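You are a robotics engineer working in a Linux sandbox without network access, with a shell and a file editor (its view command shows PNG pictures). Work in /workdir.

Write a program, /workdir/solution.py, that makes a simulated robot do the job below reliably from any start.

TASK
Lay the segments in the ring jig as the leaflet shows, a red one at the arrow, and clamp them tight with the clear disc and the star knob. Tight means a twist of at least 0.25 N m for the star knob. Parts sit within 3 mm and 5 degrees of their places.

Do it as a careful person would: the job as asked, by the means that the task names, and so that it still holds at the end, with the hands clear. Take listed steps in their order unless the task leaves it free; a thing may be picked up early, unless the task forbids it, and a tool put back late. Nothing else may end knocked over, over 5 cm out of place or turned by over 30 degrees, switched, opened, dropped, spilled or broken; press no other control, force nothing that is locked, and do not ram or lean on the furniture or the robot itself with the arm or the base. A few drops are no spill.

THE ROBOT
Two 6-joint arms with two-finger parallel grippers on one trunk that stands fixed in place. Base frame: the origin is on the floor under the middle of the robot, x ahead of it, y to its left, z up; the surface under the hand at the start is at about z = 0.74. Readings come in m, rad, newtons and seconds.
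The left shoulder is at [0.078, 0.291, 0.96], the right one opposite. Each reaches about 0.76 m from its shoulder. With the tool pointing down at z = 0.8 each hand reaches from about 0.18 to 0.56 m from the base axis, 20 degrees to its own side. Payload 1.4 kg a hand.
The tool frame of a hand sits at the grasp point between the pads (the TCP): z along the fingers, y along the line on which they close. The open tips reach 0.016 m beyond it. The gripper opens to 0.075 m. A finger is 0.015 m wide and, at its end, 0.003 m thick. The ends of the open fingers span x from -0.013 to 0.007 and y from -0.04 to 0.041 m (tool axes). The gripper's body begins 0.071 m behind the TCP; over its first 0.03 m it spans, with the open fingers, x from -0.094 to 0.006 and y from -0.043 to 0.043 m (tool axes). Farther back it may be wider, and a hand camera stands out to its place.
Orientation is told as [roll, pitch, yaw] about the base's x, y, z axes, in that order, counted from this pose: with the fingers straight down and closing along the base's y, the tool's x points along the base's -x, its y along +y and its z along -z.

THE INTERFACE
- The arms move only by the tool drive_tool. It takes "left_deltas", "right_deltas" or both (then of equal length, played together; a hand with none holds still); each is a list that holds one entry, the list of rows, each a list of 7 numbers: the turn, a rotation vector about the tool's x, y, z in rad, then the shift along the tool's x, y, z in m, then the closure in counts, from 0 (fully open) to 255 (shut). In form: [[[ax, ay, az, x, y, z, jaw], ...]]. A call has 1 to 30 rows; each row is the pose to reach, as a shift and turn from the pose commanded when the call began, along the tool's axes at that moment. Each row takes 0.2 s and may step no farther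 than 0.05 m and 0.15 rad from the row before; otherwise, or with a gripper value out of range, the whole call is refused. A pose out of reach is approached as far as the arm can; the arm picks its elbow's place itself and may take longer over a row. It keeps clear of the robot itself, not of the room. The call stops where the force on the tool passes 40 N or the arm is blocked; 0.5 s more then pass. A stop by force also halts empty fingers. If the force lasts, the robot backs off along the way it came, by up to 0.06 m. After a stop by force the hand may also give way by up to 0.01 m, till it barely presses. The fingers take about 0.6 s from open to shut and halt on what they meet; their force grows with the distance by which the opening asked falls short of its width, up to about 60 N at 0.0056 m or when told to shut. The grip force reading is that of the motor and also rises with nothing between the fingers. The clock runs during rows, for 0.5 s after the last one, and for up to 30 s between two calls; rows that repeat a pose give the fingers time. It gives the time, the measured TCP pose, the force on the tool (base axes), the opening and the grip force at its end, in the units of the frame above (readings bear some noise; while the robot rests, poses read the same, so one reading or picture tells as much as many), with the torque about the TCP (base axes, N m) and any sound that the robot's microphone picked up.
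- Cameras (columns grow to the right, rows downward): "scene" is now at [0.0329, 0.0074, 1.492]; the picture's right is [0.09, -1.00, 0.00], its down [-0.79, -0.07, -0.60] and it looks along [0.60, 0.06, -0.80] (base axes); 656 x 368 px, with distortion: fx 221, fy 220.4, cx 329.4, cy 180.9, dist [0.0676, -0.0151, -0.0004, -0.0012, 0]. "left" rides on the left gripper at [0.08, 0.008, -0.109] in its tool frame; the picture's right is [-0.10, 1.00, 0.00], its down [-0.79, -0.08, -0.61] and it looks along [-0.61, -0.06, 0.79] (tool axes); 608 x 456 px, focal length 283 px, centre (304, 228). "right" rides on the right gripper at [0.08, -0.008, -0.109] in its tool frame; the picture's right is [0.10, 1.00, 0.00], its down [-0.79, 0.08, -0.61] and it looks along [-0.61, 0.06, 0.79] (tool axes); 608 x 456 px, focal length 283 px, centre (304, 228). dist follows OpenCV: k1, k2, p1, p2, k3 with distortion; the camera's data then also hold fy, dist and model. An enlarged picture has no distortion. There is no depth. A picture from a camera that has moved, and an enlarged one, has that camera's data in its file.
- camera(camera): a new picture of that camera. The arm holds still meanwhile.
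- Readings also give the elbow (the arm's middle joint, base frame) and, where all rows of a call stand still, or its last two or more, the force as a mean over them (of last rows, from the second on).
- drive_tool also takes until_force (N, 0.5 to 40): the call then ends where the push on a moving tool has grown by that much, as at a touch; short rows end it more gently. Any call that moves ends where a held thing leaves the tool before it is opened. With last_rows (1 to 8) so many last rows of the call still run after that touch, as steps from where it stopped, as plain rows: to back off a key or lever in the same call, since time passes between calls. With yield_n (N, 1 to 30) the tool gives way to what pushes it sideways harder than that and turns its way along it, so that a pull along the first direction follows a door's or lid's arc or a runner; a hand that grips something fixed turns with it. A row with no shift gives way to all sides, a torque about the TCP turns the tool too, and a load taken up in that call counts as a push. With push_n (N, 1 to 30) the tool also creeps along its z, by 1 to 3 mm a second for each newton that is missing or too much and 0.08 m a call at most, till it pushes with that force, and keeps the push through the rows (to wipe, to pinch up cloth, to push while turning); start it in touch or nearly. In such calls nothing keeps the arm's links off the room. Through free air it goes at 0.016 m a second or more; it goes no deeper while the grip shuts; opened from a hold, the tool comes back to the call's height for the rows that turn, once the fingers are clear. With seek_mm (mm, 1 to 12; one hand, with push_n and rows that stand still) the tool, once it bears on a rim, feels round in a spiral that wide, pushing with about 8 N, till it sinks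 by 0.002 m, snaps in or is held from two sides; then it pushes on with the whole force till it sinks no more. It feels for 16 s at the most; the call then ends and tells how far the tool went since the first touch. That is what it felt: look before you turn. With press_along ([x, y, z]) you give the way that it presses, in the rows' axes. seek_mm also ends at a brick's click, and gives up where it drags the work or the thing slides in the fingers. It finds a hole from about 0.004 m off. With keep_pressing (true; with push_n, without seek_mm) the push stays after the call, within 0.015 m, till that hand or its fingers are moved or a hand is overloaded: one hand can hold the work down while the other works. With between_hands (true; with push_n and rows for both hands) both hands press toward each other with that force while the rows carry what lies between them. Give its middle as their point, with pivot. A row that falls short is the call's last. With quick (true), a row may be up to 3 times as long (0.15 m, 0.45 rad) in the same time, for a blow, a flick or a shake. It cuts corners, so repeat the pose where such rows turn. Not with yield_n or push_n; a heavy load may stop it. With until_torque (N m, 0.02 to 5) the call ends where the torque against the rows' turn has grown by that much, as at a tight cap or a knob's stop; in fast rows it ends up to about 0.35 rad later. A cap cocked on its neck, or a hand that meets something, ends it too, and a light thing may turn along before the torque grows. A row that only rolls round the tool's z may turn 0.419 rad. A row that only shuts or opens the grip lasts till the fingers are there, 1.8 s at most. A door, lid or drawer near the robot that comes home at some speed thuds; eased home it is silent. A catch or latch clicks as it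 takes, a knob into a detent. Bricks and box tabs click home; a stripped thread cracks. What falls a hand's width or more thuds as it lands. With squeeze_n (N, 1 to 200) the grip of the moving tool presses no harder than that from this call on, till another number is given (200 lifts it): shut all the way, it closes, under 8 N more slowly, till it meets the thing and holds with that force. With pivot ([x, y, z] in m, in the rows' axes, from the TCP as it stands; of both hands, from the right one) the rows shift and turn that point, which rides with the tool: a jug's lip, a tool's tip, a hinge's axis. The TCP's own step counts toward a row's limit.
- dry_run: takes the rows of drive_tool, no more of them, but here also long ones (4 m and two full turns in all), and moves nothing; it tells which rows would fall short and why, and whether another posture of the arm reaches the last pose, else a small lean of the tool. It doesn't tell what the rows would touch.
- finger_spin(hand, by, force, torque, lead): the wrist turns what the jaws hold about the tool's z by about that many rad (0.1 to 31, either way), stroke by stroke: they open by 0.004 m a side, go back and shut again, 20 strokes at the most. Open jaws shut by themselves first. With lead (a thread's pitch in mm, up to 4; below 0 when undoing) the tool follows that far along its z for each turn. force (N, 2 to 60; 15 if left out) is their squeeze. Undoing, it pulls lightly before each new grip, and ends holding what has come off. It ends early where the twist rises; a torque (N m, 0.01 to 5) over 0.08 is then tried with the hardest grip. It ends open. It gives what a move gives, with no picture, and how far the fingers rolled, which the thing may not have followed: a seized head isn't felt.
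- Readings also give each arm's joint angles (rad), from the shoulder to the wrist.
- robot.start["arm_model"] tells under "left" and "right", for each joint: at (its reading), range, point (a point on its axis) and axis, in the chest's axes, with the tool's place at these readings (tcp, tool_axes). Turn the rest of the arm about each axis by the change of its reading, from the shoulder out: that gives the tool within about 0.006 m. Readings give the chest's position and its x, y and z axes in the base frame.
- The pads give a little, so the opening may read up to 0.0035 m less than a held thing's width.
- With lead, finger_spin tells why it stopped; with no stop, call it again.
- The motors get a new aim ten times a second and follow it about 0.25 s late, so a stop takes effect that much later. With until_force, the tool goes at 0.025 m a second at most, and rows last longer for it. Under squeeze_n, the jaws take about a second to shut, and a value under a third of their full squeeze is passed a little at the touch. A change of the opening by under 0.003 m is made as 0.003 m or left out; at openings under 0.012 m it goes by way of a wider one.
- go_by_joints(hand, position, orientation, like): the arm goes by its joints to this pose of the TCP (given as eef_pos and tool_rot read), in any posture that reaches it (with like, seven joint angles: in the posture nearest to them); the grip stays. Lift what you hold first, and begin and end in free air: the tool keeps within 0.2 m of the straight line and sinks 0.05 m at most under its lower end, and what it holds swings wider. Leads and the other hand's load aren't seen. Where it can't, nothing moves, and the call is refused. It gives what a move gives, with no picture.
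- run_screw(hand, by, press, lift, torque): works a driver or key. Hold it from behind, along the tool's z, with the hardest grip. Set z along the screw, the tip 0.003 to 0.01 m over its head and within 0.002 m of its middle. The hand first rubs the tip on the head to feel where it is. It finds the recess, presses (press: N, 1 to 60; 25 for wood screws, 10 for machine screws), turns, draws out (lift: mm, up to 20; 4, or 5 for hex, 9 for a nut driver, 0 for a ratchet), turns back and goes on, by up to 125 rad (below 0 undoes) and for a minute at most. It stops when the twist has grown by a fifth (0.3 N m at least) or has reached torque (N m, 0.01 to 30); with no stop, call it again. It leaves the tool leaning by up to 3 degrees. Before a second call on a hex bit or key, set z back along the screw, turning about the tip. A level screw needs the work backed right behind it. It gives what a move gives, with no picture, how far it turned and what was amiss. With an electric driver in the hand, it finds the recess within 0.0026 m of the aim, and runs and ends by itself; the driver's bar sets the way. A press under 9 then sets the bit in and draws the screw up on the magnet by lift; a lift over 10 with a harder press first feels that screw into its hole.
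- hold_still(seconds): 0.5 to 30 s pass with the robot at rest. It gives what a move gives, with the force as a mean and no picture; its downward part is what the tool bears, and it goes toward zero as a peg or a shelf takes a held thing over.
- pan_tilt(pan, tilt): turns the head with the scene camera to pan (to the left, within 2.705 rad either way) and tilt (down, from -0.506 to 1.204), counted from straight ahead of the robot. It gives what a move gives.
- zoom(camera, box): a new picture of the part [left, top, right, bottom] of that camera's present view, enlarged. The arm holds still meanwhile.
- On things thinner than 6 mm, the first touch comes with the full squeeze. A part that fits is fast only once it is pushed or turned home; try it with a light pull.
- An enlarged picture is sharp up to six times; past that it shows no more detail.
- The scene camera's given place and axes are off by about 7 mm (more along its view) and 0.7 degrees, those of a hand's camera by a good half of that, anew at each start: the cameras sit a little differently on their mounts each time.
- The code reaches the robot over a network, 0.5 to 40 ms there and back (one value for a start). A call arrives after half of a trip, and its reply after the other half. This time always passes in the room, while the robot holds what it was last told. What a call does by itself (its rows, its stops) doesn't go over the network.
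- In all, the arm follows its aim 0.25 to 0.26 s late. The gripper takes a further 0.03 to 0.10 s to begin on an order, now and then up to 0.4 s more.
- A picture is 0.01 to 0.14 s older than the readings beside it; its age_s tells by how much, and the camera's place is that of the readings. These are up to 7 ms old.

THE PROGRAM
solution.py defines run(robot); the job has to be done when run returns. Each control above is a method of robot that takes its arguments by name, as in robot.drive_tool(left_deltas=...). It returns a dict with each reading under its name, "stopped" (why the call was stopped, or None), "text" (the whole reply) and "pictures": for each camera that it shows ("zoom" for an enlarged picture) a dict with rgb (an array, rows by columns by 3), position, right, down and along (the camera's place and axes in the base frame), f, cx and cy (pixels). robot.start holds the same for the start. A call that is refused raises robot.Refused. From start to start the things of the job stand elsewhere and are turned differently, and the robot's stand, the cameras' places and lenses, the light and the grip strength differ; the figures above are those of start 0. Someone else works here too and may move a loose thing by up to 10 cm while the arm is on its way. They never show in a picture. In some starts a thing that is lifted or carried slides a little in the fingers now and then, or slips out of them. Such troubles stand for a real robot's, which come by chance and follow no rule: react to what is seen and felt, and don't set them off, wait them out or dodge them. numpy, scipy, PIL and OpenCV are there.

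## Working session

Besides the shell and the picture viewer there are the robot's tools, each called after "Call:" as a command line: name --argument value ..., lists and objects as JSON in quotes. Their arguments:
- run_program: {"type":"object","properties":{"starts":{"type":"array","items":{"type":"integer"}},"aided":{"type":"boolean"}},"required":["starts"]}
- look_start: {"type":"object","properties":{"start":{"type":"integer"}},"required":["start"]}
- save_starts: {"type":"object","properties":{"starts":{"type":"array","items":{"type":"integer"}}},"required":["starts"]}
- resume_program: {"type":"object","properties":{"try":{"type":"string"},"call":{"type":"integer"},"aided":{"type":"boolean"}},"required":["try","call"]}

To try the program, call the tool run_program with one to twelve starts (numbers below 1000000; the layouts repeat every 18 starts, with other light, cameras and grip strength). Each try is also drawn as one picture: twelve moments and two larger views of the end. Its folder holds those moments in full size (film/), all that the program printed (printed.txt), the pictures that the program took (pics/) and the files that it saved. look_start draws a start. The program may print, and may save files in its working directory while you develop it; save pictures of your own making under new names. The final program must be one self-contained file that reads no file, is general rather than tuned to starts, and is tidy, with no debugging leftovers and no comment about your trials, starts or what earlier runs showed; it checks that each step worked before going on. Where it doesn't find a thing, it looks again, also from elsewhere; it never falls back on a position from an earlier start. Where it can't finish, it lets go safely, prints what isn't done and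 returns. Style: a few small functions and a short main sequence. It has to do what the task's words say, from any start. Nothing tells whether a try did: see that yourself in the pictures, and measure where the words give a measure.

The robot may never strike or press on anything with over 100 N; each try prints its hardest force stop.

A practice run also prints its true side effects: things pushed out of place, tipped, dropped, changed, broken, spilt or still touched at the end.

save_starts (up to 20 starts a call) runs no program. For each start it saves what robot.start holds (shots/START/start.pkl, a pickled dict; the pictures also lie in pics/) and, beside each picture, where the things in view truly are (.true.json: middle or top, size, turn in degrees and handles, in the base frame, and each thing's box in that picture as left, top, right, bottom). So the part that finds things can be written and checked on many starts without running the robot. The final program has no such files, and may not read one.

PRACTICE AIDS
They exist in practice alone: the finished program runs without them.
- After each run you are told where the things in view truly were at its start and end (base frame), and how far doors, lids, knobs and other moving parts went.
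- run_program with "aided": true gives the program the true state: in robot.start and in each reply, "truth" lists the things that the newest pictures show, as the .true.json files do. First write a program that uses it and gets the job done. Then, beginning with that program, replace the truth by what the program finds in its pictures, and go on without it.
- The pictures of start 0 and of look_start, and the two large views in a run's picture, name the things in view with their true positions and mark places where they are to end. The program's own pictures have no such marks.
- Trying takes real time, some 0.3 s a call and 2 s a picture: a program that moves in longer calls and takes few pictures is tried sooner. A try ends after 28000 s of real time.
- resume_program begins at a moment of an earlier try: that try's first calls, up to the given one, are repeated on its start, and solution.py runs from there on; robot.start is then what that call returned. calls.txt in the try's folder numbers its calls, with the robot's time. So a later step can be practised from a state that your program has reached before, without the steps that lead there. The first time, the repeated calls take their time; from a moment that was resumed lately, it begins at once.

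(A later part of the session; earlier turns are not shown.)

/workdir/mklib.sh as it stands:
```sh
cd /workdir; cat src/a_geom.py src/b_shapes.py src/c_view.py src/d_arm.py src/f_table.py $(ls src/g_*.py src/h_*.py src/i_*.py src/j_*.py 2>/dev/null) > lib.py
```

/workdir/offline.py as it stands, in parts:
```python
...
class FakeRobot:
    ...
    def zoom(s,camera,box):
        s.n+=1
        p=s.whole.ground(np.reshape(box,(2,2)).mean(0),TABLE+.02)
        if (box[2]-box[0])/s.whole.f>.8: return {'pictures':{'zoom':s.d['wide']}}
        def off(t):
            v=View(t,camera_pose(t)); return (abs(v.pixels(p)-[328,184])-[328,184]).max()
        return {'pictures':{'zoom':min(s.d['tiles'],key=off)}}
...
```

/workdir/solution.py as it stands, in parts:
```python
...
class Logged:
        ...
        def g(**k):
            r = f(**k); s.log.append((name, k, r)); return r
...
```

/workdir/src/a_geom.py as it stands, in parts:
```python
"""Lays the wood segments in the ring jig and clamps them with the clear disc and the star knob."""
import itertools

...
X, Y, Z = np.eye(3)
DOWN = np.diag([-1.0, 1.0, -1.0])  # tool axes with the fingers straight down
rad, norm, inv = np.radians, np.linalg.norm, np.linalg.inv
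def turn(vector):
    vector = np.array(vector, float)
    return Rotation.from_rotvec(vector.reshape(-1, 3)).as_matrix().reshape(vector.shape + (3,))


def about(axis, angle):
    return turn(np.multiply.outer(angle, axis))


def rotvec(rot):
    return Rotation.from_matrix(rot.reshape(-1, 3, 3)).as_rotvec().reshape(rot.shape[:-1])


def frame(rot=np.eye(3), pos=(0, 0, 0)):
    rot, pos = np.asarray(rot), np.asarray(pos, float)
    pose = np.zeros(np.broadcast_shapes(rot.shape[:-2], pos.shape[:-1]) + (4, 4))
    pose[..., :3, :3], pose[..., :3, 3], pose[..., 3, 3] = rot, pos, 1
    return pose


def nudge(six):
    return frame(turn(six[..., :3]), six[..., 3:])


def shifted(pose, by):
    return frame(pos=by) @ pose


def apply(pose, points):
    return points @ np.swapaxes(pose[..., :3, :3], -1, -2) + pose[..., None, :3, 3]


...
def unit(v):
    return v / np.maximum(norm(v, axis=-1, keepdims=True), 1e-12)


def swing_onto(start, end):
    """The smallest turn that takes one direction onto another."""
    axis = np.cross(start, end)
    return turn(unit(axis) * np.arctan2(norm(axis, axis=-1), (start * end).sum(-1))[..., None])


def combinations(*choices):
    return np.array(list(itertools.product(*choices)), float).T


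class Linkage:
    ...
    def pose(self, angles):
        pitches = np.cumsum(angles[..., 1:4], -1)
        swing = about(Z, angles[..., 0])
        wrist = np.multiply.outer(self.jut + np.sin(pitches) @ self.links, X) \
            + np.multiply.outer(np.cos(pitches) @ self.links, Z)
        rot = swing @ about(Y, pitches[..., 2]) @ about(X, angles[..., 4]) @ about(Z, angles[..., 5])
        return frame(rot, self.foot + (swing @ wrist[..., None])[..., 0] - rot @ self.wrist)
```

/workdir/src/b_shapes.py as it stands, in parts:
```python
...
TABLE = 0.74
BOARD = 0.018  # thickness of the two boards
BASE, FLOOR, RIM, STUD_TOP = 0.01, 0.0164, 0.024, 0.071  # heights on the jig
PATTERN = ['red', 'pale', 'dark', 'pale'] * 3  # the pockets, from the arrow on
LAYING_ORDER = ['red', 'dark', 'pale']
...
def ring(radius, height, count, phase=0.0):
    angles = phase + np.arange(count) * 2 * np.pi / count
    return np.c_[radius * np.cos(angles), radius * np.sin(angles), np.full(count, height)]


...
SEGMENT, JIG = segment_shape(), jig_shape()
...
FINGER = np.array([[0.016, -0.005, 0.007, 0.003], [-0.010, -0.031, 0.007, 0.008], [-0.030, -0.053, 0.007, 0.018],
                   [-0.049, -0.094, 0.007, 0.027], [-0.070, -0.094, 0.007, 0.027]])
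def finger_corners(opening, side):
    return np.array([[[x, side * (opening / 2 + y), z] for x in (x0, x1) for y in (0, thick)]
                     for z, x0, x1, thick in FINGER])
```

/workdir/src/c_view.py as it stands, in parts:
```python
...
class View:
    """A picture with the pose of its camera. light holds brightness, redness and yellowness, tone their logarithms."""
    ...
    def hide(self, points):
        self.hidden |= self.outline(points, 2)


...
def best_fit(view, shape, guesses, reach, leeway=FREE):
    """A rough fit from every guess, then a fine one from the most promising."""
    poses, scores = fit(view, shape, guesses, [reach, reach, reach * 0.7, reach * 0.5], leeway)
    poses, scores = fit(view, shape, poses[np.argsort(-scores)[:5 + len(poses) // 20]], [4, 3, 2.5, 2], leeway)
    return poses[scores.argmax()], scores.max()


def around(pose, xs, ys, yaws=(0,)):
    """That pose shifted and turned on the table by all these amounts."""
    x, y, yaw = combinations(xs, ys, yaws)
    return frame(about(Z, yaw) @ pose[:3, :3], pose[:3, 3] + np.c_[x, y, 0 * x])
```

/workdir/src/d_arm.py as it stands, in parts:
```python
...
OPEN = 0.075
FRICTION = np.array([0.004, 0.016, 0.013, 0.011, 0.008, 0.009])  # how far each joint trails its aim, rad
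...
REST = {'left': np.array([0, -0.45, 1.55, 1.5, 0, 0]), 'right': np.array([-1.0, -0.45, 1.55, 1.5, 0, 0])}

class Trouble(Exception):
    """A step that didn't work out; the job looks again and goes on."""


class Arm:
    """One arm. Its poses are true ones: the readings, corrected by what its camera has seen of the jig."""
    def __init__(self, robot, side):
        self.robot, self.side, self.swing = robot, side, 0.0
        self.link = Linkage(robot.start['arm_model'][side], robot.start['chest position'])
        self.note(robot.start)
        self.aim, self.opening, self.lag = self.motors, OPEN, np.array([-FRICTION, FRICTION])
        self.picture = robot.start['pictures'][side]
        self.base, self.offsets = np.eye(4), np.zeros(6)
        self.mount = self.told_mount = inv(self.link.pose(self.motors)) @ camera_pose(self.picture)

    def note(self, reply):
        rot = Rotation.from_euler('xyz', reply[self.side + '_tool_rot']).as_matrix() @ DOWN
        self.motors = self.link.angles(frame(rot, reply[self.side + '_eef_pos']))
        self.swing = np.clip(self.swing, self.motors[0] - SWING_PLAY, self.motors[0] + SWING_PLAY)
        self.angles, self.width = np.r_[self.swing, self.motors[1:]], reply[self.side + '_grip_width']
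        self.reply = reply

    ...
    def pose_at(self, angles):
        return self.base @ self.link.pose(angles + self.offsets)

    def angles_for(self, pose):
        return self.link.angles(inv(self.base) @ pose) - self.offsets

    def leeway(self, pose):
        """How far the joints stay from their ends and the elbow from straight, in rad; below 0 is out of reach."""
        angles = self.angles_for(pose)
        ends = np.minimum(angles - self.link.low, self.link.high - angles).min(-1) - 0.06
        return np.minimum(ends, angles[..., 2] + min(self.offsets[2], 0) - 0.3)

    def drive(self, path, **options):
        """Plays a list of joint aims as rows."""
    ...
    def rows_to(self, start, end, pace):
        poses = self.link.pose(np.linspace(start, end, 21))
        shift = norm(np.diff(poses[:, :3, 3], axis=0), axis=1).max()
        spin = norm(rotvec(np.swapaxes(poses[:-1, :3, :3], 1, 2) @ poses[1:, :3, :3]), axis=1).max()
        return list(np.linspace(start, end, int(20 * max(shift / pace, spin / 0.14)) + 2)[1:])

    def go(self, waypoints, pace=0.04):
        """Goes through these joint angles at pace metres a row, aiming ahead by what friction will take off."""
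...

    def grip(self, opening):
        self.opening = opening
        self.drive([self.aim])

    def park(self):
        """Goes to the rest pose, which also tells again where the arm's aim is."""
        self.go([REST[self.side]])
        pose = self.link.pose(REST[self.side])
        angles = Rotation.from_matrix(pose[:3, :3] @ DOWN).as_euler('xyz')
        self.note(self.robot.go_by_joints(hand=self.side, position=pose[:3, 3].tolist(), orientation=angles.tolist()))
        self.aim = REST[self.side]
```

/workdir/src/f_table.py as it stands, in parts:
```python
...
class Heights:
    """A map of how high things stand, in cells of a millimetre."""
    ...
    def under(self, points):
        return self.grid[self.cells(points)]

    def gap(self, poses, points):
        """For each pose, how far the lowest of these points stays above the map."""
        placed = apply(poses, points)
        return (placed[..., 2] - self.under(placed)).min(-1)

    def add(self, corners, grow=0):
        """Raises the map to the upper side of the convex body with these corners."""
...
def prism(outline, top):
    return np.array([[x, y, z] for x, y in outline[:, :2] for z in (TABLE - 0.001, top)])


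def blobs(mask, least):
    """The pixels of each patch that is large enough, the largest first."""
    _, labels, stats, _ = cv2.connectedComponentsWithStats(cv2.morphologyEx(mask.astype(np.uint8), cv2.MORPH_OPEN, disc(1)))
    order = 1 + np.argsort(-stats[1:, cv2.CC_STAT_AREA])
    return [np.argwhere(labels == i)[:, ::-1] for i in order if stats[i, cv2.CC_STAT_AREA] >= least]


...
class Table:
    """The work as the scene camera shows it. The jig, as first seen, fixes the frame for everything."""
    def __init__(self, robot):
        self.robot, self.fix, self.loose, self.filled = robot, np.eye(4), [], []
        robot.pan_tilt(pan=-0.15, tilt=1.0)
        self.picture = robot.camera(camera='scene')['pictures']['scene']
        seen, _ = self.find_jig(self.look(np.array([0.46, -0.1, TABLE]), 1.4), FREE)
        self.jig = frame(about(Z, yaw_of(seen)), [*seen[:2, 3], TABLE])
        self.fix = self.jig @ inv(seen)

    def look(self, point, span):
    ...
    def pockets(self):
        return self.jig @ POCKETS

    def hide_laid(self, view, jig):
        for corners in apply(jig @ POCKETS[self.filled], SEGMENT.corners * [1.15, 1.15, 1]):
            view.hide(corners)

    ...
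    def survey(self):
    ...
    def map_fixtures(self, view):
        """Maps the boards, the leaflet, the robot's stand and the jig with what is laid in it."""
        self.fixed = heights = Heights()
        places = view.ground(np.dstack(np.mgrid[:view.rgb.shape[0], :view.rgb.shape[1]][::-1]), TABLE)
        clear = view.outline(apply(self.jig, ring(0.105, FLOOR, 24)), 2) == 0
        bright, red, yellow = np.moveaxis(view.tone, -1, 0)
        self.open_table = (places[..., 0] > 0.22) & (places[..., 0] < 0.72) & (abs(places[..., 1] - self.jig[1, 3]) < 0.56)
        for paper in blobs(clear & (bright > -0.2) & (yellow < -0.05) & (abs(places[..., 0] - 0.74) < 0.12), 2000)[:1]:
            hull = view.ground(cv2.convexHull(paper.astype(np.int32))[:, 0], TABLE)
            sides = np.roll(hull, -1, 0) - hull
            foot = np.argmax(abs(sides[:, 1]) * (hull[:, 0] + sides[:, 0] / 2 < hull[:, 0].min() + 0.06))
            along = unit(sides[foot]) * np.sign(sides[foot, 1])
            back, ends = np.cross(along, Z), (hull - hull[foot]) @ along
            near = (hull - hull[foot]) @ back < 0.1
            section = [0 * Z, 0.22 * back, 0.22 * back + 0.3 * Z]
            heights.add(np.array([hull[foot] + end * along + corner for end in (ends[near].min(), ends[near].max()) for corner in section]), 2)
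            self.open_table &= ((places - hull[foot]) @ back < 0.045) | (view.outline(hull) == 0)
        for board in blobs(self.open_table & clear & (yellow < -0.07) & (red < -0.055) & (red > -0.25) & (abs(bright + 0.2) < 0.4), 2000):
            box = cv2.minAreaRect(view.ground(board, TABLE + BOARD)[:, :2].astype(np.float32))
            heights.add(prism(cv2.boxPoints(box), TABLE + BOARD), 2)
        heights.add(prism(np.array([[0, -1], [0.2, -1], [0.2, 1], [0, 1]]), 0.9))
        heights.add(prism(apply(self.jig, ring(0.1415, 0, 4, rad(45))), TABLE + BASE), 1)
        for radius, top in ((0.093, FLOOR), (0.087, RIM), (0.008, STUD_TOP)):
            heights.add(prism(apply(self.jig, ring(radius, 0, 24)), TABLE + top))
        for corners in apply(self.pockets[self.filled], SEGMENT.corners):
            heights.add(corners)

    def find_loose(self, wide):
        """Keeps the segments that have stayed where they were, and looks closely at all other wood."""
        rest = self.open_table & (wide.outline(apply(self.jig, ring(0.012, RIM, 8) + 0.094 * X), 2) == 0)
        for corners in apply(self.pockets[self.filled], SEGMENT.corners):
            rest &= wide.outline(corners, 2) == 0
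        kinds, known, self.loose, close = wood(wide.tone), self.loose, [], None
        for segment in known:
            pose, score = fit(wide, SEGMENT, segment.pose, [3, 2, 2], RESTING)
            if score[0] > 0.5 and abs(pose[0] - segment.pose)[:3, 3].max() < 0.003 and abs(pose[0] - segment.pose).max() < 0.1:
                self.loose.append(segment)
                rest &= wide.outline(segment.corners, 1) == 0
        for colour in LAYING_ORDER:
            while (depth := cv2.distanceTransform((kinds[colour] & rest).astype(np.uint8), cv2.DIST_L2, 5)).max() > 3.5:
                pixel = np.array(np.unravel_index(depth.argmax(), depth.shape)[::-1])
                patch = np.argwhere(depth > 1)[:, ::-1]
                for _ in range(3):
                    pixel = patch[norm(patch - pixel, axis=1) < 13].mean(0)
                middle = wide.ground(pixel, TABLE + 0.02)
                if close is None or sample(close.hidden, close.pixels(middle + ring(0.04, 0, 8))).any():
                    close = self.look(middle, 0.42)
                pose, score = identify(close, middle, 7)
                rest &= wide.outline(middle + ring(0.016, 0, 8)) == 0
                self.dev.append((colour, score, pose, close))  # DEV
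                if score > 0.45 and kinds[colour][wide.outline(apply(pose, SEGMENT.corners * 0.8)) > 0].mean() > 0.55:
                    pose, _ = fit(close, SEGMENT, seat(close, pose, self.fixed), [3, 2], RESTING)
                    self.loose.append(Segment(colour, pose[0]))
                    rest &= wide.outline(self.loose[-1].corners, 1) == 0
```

```bash
cd /workdir; python3 - <<'E'
s=open('src/d_arm.py').read()
s=s.replace('''        ends = np.minimum(angles - self.link.low, self.link.high - angles).min(-1) - 0.06
        return np.minimum(ends, angles[..., 2] + min(self.offsets[2], 0) - 0.3)
''','''        ends = np.minimum(angles - self.link.low, self.link.high - angles).min(-1) - 0.06
        apart = norm((pose[..., :2, :3] @ self.link.wrist + pose[..., :2, 3]) - self.other_hand, axis=-1)
        return np.min([ends, angles[..., 2] + min(self.offsets[2], 0) - 0.3, 1.15 - abs(angles[..., 0]), 4 * (apart - 0.21)], 0)
''')
s=s.replace('''        self.base, self.offsets = np.eye(4), np.zeros(6)
''','''        self.base, self.offsets = np.eye(4), np.zeros(6)
        self.other_hand = self.link.pose(REST['left' if side == 'right' else 'right'])[:2, 3] - 2 * self.link.foot[1] * Y[:2]
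''')
s=s.replace('''    def grip(self, opening):''','''    def line(self, pose, pace=0.015):
        """Goes straight to that pose."""
        start, shares = self.pose, np.linspace(0, 1, 5)[1:, None]
        path = frame(turn(shares * rotvec(pose[:3, :3] @ start[:3, :3].T)) @ start[:3, :3], start[:3, 3] + shares * (pose - start)[:3, 3])
        self.go(self.angles_for(path if norm((pose - start)[:3, 3]) > 0.03 else path[-1:]), pace)
        LOG.append(('line', self.side, start, pose, self.pose, self.angles_for(pose), self.angles, self.aim))  # DEV

    def settle(self, pose, sideways, upright, tries=6):
        """Goes to that pose, then shifts the aim until the tool has come to rest near enough to it."""
        self.line(pose)
        goal = self.angles_for(pose)
        for _ in range(tries):
            miss = self.pose[:3, 3] - pose[:3, 3]
            if norm(miss[:2]) < sideways and abs(miss[2]) < upright:
                return
            start = self.pose  # DEV
            ahead = np.clip(self.aim - goal + 0.8 * (goal - self.angles), -3.5 * FRICTION, 3.5 * FRICTION)
            self.drive(self.rows_to(self.aim, goal + ahead, 0.01) + [goal + ahead])
            LOG.append(('settle', self.side, start, pose, self.pose, goal, self.angles, self.aim))  # DEV

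    def lifted(self, pose, level):
        """The pose raised to that level, and drawn in a little so that it stays in reach."""
        inward = unit((self.link.foot - pose[:3, 3]) * [1, 1, 0]) * (0.3 if self.leeway(pose) < 0.4 else 0)
        return shifted(pose, max(level - pose[2, 3], 0) * (Z + inward))

    def travel(self, pose, heights):
        """Goes up, across clear of everything, and down to that pose."""
        for level in (0.87, 0.9, 0.94, 0.98):
            ends = self.angles_for(np.array([self.lifted(self.pose, level), self.lifted(pose, level)]))
            across = self.pose_at(np.linspace(*ends, 40))
            if apply(across, gripper_points(OPEN))[..., 2].min() > TABLE + STUD_TOP + 0.035 and heights.clearance(across, OPEN).min() > 0:
                break
        else:
            ends = [ends[0], REST[self.side] * [0, 1, 1, 1, 1, 1] + np.eye(6)[0] * ends[:, 0].mean(), ends[1]]
        self.go(ends)
        self.line(pose, 0.025)

    def grip(self, opening):''')
s+='''
    def look(self, point=None, span=None):
        """A view of the hand's camera, whole or span metres wide round a point, with the gripper marked as hidden."""
        self.note(self.robot.hold_still(seconds=0.5))
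        tool = self.pose
        if point is None:
            picture = self.robot.camera(camera=self.side)['pictures'][self.side]
        else:
            box = View(self.picture, tool @ self.mount).box(point, span)
            picture = self.robot.zoom(camera=self.side, box=box)['pictures']['zoom']
        view = View(picture, tool @ self.mount)
        for side, level in itertools.product((-1, 1), range(len(FINGER) - 1)):
            view.hide(apply(tool, finger_corners(self.width, side)[level:level + 2].reshape(-1, 3)))
        view.hide(apply(tool, combinations((-0.094, 0.007), (-0.06, 0.06), (-0.055, -0.12)).T))
        return view

    def calibrate(self, sightings, tips=None):
        """Fits the arm's base, joint offsets and camera mount to camera poses seen and to the open fingertips."""
        angles, cameras = map(np.array, zip(*sightings))
        scale = np.r_[[0.01] * 3, [0.006] * 3, [0.05] * 6, [0.006] * 3, [0.004] * 3]

        def misses(x):
            self.base, self.offsets, self.mount = nudge(x[:6]), x[6:12], self.told_mount @ nudge(x[12:])
            tools = inv(cameras @ inv(self.mount)) @ self.pose_at(angles)
            parts = [x / scale, rotvec(tools[:, :3, :3]) / 0.004, tools[:, :3, 3] / 0.0007]
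            if tips is not None:
                local = apply(inv(self.mount), np.array([[0.007, -0.0387, 0.016], [0.007, 0.0387, 0.016]]))
                parts.append((local[:, :2] / local[:, 2:] - tips) / 0.001)
            return np.concatenate([part.ravel() for part in parts])

        return misses(least_squares(misses, np.zeros(18), x_scale=scale, loss='soft_l1', f_scale=2).x)[18:]
'''
s=s.replace("\nclass Trouble","LOG = []  # DEV\n\n\nclass Trouble").replace("0, 0])}\n\nLOG","0, 0])}\nLOG")
open('src/d_arm.py','w').write(s)

s=open('src/b_shapes.py').read()
s+='''

def gripper_points(opening):
    """Points all over the fingers, the gripper's body, the wrist and the camera."""
    z = np.r_[np.arange(0.016, -0.015, -0.002), np.arange(-0.016, -0.071, -0.009)]
    x0, x1, thick = (np.interp(-z, -FINGER[:, 0], FINGER[:, i]) for i in (1, 2, 3))
    fingers = [np.c_[x0 + share * (x1 - x0), side * (opening / 2 + out * thick), z]
               for share, side, out in combinations(np.linspace(0, 1, 4), (-1, 1), (0, 1)).T]
    body = combinations(np.linspace(-0.094, 0.007, 7), np.linspace(-0.055, 0.055, 7), [-0.071]).T
    wrist = combinations((-0.094, -0.044, 0.007), (-0.055, 0, 0.055), (-0.11, -0.16, -0.21, -0.26)).T
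    camera = combinations((0.06, 0.085, 0.112), (-0.032, 0, 0.032), (-0.092, -0.14)).T
    return np.concatenate(fingers + [body, wrist, camera])
'''
open('src/b_shapes.py','w').write(s)

s=open('src/f_table.py').read()
s=s.replace('''    def gap(self, poses, points):
        """For each pose, how far the lowest of these points stays above the map."""
        placed = apply(poses, points)
        return (placed[..., 2] - self.under(placed)).min(-1)
''','''    def gap(self, poses, points, margins=0):
        """For each pose, how far the lowest of these points stays above the map."""
        placed = apply(poses, points)
        return (placed[..., 2] - self.under(placed) - margins).min(-1)

    def clearance(self, tools, opening):
        """How far the gripper stays above the map, less a margin that grows away from the fingertips."""
        points = gripper_points(opening)
        return self.gap(tools, points, 0.07 * (0.016 - points[:, 2]))
''')
s=s.replace('''        heights.add(prism(np.array([[0, -1], [0.2, -1], [0.2, 1], [0, 1]]), 0.9))
''','''        heights.add(prism(combinations((0, 0.2), (-1, 1)).T, 0.9))
        heights.add(prism(combinations((0, 1), (self.left_end, 1)).T, 2.0))
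''')
s=s.replace('''"""Maps the boards, the leaflet, the robot's stand and the jig with what is laid in it."""''','''"""Maps the leaflet, the boards, the robot's stand, the wall and the jig with what is laid in it."""''')
s=s.replace('''        self.fix = self.jig @ inv(seen)
''','''        self.fix, self.left_end = self.jig @ inv(seen), self.jig[1, 3] + 0.63
''')
s=s.replace('''    def hide_laid(self''','''    def heights(self, without=None):
        heights = Heights(self.fixed.grid)
        for segment in self.loose:
            if segment is not without:
                heights.add(segment.corners, 2)
        return heights

    def hide_laid(self''')
s=s.replace("                self.dev.append((colour, score, pose, close))  # DEV\n","                getattr(self, 'dev', []).append((colour, score, pose, close))  # DEV\n")
open('src/f_table.py','w').write(s)
E
git init -q 2>/dev/null; rm -f src/e_cal.py
cat > src/g_cal.py <<'E'


# ---------------------------------------------------------------- learning where the hands truly are

def fingertips(views):
    """The two fingertips as rays of the camera: the top ends of what is dark in all pictures."""
    bright = np.max([view.rgb.max(2) for view in views], 0).astype(np.float32)
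    bright = cv2.resize(bright, None, fx=4, fy=4, interpolation=cv2.INTER_CUBIC)
    body = cv2.resize(views[0].hidden, None, fx=4, fy=4, interpolation=cv2.INTER_NEAREST)[20:-20, 20:-20] > 0
    level = 0.6 * np.median(bright[20:-20, 20:-20][body]) + 0.4 * np.median(bright[20:-20, 20:-20][~body])
    columns, rows = blobs(bright < level, 0)[0].T
    tips = []
    for half in (columns < bright.shape[1] / 2, columns >= bright.shape[1] / 2):
        top = rows[half].min()
        tips.append([columns[half][rows[half] < top + 4].mean() + 0.5, top])
    return (np.array(tips) / 4 - 0.5 - views[0].middle) / views[0].f


def jig_viewpoints(arm, table, count):
    """Tool poses, as unlike as can be, from which the hand's camera sees the jig above the fingers."""
    yaw, lean, roll, distance = combinations(rad(np.arange(0, 360, 30)), rad([0, 15, 30, 45]), rad(np.arange(0, 360, 20)), (0.22, 0.27, 0.32))
    rot = about(Z, yaw) @ about(Y, lean) @ about(Z, roll) @ DOWN
    sight = arm.mount[:3, 3] + np.outer(distance, [-0.38, 0, 0.925])
    poses = frame(rot, table.jig[:3, 3] + RIM * Z - (rot @ sight[..., None])[..., 0])
    steep = unit((poses @ arm.mount - table.jig)[:, :3, 3])[:, 2] > 0.7
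    poses = poses[steep & (poses[:, 2, 3] > TABLE + 0.12) & (arm.leeway(poses) > 0.08)]
    poses = poses[table.fixed.clearance(poses, OPEN) > 0.04]
    angles = arm.angles_for(poses) * [3, 2, 1, 1, 3, 1]
    chosen = [norm(angles - angles.mean(0), axis=1).argmax()]
    while len(chosen) < count:
        chosen.append(norm(angles[:, None] - angles[chosen], axis=2).min(1).argmax())
    return poses[sorted(chosen, key=lambda i: angles[i, 5])]


def calibrate(arm, table):
    """Looks at the jig from several postures, to learn where the hand and its camera truly are."""
    views, sightings = [], []
    for angles in arm.angles_for(jig_viewpoints(arm, table, 8)):
        arm.travel(arm.pose_at(angles), table.fixed)
        views.append(arm.look())
        span = np.arange(-4, 5) * 0.008 if len(sightings) < 3 else np.arange(-2, 3) * 0.006
        seen, score = best_fit(views[-1], JIG, around(table.jig, span, span), 7, np.array([0.1] * 3 + [0.03] * 3))
        print('cal', arm.side, round(score, 2), (seen - table.jig)[:3, 3].round(4)) if VERBOSE else 0  # DEV
        if score > 0.35:
            sightings.append((arm.angles, table.jig @ inv(seen) @ views[-1].pose))
            arm.calibrate(sightings)
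    arm.park()
    if len(sightings) < 6:
        raise Trouble(f'the {arm.side} hand did not see the jig')
    misses = arm.calibrate(sightings, fingertips(views))
    print('cal', arm.side, len(sightings), np.sqrt((misses[:-4] ** 2).mean()).round(2), misses[-4:].round(1), arm.offsets.round(3), arm.base[:3, 3].round(4), arm.mount[:3, 3].round(4))  # DEV
E
cat > src/h_plan.py <<'E'


# ---------------------------------------------------------------- choosing grasps and places

HOVER = 0.06
NEVER = 100.0  # the cost of what can't be done


def segment_grasps():
    """Tool poses in a segment's frame, the width that each spans, and a cost for how poorly it holds."""
    kinds = [(Y, 0.030, 0.0, (0.011, 0, 0.01), 0.2, 0.0), (Z, 0.020, 0.001, (0.014, 0.014, 0), 0.11, 0.0),
             (X, 0.038, 0.013, (0, 0.002, 0.01), 0.35, 1.2)]
    found = []
    for closing, width, outward, face, least, extra in kinds:
        sign, angle, shift, depth = combinations((1, -1), rad(np.arange(0, 360, 7.5)), (-0.007, -0.0035, 0, 0.0035),
                                                 (-0.005, -0.002, 0.0015, 0.005))
        y, z = np.outer(sign, closing), about(closing, angle) @ np.roll(closing, 1)
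        poses = frame(np.stack([np.cross(y, z), y, z], -1), outward * Y) @ frame(pos=np.c_[-shift, 0 * shift, depth - 0.016])
        patch = apply(inv(poses), np.unique(combinations(*[np.linspace(-1, 1, 12)] * 3).T * face, axis=0) + outward * Y)
        share = ((patch[..., 2] < 0.016) & (patch[..., 0] < 0.007) & (patch[..., 0] > patch[..., 2] - 0.02)).mean(1)
        cost = extra - 0.6 * np.log(share + 0.01) + 30 * abs(shift + 0.002)
        found.append([part[share > least] for part in (poses, np.full(len(poses), width), cost)])
    return [np.concatenate(parts) for parts in zip(*found)]


GRASPS, WIDTHS, GRASP_COSTS = segment_grasps()


def backed(tools, distance):
    """Tool poses drawn back from a grasp: as nearly upward as the pads allow."""
    closing = tools[..., :3, 1]
    return shifted(tools, distance * unit(Z - closing * closing[..., 2:]))


def strain(arm, tools, rise=HOVER):
    """A cost for leaning and for nearing the arm's limits, at these poses and above them."""
    leeway = np.minimum(arm.leeway(tools), arm.leeway(backed(tools, rise)))
    lean = np.arccos(np.clip(-tools[..., 2, 2], -1, 1))
    return np.where((leeway > 0) & (lean < rad(60)), 1.5 * lean ** 2 + np.exp(-abs(leeway) / 0.12), NEVER)


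def pick_costs(arm, segment, heights):
    """For each grasp: the cost of taking this segment by it, and the room to leave beside each pad."""
    tools = segment.pose @ GRASPS
    costs, rooms = GRASP_COSTS + strain(arm, tools), np.zeros(len(GRASPS))
    for width in np.unique(WIDTHS):
        left = np.nonzero((costs < NEVER) & (WIDTHS == width))[0]
        for room in (0, 0.0035, 0.006, 0.009):
            path = np.array([backed(tools[left], back) for back in (0, 0.012, 0.03)])
            left = left[heights.clearance(path, width + 2 * room).min(0) > 0.002]
            rooms[left] = room
    return np.where(rooms > 0, costs + 150 * (0.009 - rooms), NEVER), rooms


def pocket_costs(arm, table, colour, grasps, short=0.0015):
    """For each grasp and pocket: the cost of lowering a segment to within short of the pocket's floor."""
    tools = shifted(table.pockets, short * Z) @ grasps[:, None]
    costs = strain(arm, tools, 0.03) + 2 * (1 - abs(grasps[:, None, 2, 2]))
    costs[abs(grasps[:, 1, 1]) < 0.95] = NEVER
    costs[:, [i for i in range(12) if PATTERN[i] != colour or i in table.filled]] = NEVER
    open_to = costs < NEVER
    room = np.minimum(*(table.heights().clearance(tools[open_to], opening) for opening in (0.030, 0.038)))
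    costs[open_to] += NEVER * (room < 0)
    return costs


def upright(pose):
    """A segment is alike on both sides: this is its pose with z upward."""
    return pose if pose[2, 2] > 0 else pose @ frame(DOWN)


def rest_poses(arms, table, colour, heights):
    """Free places for a segment to lie flat, with the cost of laying it in the jig from there."""
    spots = combinations(np.arange(0.29, 0.56, 0.015), np.arange(-0.2, 0.2, 0.015), [0]).T
    levels = heights.under(spots[:, None] + np.concatenate([ring(r, 0, 40) for r in np.arange(0, 0.05, 0.008)]))
    spots[:, 2] = levels[:, 0] + 0.01
    spots = spots[(np.ptp(levels, axis=1) < 0.001) & (levels[:, 0] < TABLE + BOARD + 0.001)]
    spots = spots[np.argsort(norm(spots[:, :2] - [0.34, 0], axis=1))[:40:5]]
    poses = frame(about(Z, rad(np.arange(0, 360, 15))), spots[:, None])
    costs = np.full(poses.shape[:2], NEVER)
    plain = GRASPS[(GRASPS[:, 2, 2] < -0.999) & (WIDTHS == 0.03) & (norm(GRASPS[:, :3, 3] - 0.0145 * Z, axis=1) < 0.004)]
    for arm in arms:
        laying = pocket_costs(arm, table, colour, plain).min(1)
        costs = np.minimum(costs, (strain(arm, poses[:, :, None] @ plain) + laying).min(-1))
    costs = np.max([np.roll(costs, step, 1) for step in (-1, 0, 1)], 0) + 2 * norm(spots[:, None, :2] - [0.34, 0], axis=-1)
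    return poses.reshape(-1, 4, 4), np.minimum(costs.ravel(), 10)


def plan_release(arm, grasps, widths, costs, rests, heights):
    """The best of these grasps for setting a segment down, flat or so that it tips flat: cost, index and tool pose."""
    index, flip, tip = combinations(range(len(grasps)), (0, 1), rad([0, 12, 24, 32, 40]))
    index = index.astype(int)
    tools = frame(about(Y, np.pi * flip)) @ grasps[index]
    tools = frame(turn(unit(np.cross(tools[:, :3, 2], -Z)) * tip[:, None])) @ tools
    lowest = apply(tools @ inv(grasps[index]), SEGMENT.corners)[..., 2].min(1)
    tools = shifted(tools, np.outer(-0.01 - lowest, Z))
    lean = np.arccos(np.clip(-tools[:, 2, 2], -1, 1))
    costs = costs[index] + 2 * tip + lean ** 2 + NEVER * (lean > rad(60))
    for width in np.unique(widths):
        these = np.nonzero((widths[index] == width) & (costs < NEVER))[0]
        costs[these] += NEVER * (Heights().clearance(shifted(tools[these], [0.5, 0, TABLE + 0.01]), width + 0.01) < 0.002)
    best = np.argsort(costs)[:30]
    tools = rests[0][:, None] @ tools[best]
    costs = costs[best] + rests[1][:, None] + strain(arm, tools)
    for place, way in zip(*np.unravel_index(np.argsort(costs, None)[:400], costs.shape)):
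        path = np.array([backed(tools[place, way], back) for back in (0, 0.03)])
        if costs[place, way] < NEVER and heights.clearance(path, widths[index[best[way]]] + 0.01).min() > 0.001:
            return costs[place, way], index[best[way]], tools[place, way]
    return NEVER, None, None


Move = collections.namedtuple('Move', 'cost arm segment grasp width room pocket')


def plan_move(arms, table, segments, whim):
    """The best way to lay one of these segments at once, or else to set one down so that it can be laid next."""
    picks, moves = [], []
    for segment in segments:
        segment.pose = upright(segment.pose)
        heights = table.heights(without=segment)
        for arm in arms:
            costs, rooms = pick_costs(arm, segment, heights)
            able = np.nonzero(costs < NEVER)[0]
            if len(able):
                picks.append((arm, segment, heights, able, costs[able] + whim * np.random.rand(len(able)), rooms[able]))
    for arm, segment, _, able, costs, rooms in picks:
        totals = costs[:, None] + pocket_costs(arm, table, segment.colour, GRASPS[able])
        i, pocket = np.unravel_index(totals.argmin(), totals.shape)
        moves.append(Move(totals.min(), arm, segment, GRASPS[able[i]], WIDTHS[able[i]], rooms[i], pocket))
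    if min([move.cost for move in moves], default=NEVER) > 2.5:
        for arm, segment, heights, able, costs, rooms in picks:
            rests = rest_poses(arms, table, segment.colour, heights)
            cost, i, _ = plan_release(arm, GRASPS[able], WIDTHS[able], costs, rests, heights)
            if cost < NEVER:
                moves.append(Move(cost + 1.5, arm, segment, GRASPS[able[i]], WIDTHS[able[i]], rooms[i], None))
    return min((move for move in moves if move.cost < NEVER), key=lambda move: move.cost, default=None)
E
sed -i 's/^import itertools/import collections\nimport itertools/' src/a_geom.py
cat > t21.py <<'E'
from offline import *
import time,sys
np.set_printoptions(precision=3,suppress=True,linewidth=190)
print(len(GRASPS))
start=pickle.load(open('shots/0/start.pkl','rb'))
class R: start=start
for s in map(int,sys.argv[1:]):
    d=pickle.load(open(f'runs/010_start{s}/data.pkl','rb')); r=FakeRobot(d)
    T=Table(r); T.survey(); arms=[Arm(R,x) for x in('left','right')]; out=[]; t0=time.time()
    for step in range(30):
        left=[c for c in LAYING_ORDER if any(g.colour==c for g in T.loose)]
        if not left: break
        m=plan_move(arms,T,[g for g in T.loose if g.colour==left[0]],0)
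        if m is None: out.append(f'STUCK {[g.pose[:3,3] for g in T.loose if g.colour==left[0]]}'); break
        tool=m.segment.pose@m.grasp; lean=np.degrees(np.arccos(-tool[2,2]))
        o=f'{m.segment.colour[0]}{m.arm.side[0].upper()} c{m.cost:.1f} w{m.width*1e3:.0f} r{m.room*1e3:.0f} l{lean:.0f} '
        if m.pocket is not None:
            T.loose.remove(m.segment); T.filled.append(m.pocket); T.fixed.add(apply(T.pockets[m.pocket],SEGMENT.corners)); o+=f'>{m.pocket}'
        else:
            H=T.heights(m.segment); c,i,tool=plan_release(m.arm,m.grasp[None],np.array([m.width]),np.zeros(1),rest_poses(arms,T,m.segment.colour,H),H)
            p=upright(tool@inv(m.grasp)); tip=np.degrees(np.arccos(min(p[2,2],1))); p=frame(swing_onto(p[:3,2],Z)@p[:3,:3],[*p[:2,3],H.under(p[:3,3])+.01]); m.segment.pose=p
            o+=f'> rest{p[:2,3].round(2)} tip{tip:.0f} l{np.degrees(np.arccos(-tool[2,2])):.0f}'
        out.append(o)
    print(s,len(out),f'{time.time()-t0:.0f}s',' | '.join(out))
E
sh mklib.sh; python3 t21.py 19 32 24
```

```text
3568
19 17 2s rR c0.8 w30 r9 l8 >4 | rR c1.0 w30 r9 l8 >0 | rR c3.0 w30 r9 l22 > rest[0.32 0.01] tip0 l22 | rR c0.7 w30 r9 l0 >8 | dR c0.7 w30 r9 l8 >2 | dL c4.6 w30 r9 l33 > rest[0.32 0.01] tip40 l20 | dR c0.7 w30 r9 lnan >6 | dL c6.6 w20 r6 l8 > rest[ 0.29 -0.  ] tip40 l50 | dR c1.0 w30 r9 l15 >10 | pR c0.6 w30 r9 l0 >11 | pR c0.7 w30 r9 l8 >9 | pR c1.6 w30 r9 l23 >3 | pR c1.9 w30 r9 l30 >7 | pL c2.6 w30 r9 l28 > rest[ 0.32 -0.  ] tip0 l15 | pR c0.7 w30 r9 l0 >1 | pL c5.7 w20 r9 l15 > rest[ 0.32 -0.  ] tip40 l50 | pR c0.7 w30 r9 l0 >5
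32 17 2s rR c1.2 w30 r9 l15 >4 | rR c1.5 w30 r9 l23 >0 | rL c4.7 w30 r9 l27 > rest[ 0.34 -0.  ] tip40 l27 | rR c0.7 w30 r9 l7 >8 | dR c0.8 w30 r9 l8 >10 | dL c2.1 w30 r9 l0 > rest[ 0.34 -0.  ] tip0 l0 | dR c0.6 w30 r9 l0 >2 | dL c3.0 w30 r9 l22 > rest[ 0.34 -0.  ] tip0 l23 | dR c0.8 w30 r9 l0 >6 | pR c0.7 w30 r9 l7 >11 | pR c2.0 w30 r9 l30 >3 | pR c2.0 w30 r9 l30 >5 | pR c4.5 w30 r9 l27 > rest[ 0.34 -0.  ] tip40 l27 | pR c0.7 w30 r9 l0 >9 | pL c5.3 w38 r9 l30 > rest[ 0.34 -0.  ] tip40 l20 | pR c0.7 w30 r9 l7 >1 | STUCK [array([ 0.633, -0.026,  0.758])]
24 18 3s rR c1.5 w30 r9 l23 >0 | rR c1.5 w30 r9 l23 >8 | rL c6.1 w20 r9 l8 > rest[ 0.29 -0.11] tip40 l50 | rR c1.0 w30 r9 l15 >4 | dR c0.7 w30 r9 l8 >6 | dL c2.2 w30 r9 l0 > rest[0.32 0.03] tip0 l0 | dR c0.7 w30 r9 l0 >2 | dL c4.7 w30 r9 l35 > rest[0.32 0.03] tip40 l20 | dR c0.8 w30 r9 lnan >10 | pR c0.6 w30 r9 l0 >5 | pR c0.9 w30 r9 l15 >9 | pL c2.1 w30 r9 l0 > rest[ 0.32 -0.  ] tip0 l0 | pR c0.7 w30 r9 l0 >3 | pL c2.2 w30 r9 l0 > rest[ 0.32 -0.  ] tip0 l0 | pR c0.7 w30 r9 l0 >1 | pR c2.7 w30 r9 l38 >11 | pL c5.8 w20 r9 l7 > rest[ 0.32 -0.  ] tip40 l50 | pR c0.8 w30 r9 l0 >7/workdir/t21.py:15: RuntimeWarning: invalid value encountered in arccos
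  tool=m.segment.pose@m.grasp; lean=np.degrees(np.arccos(-tool[2,2]))
```

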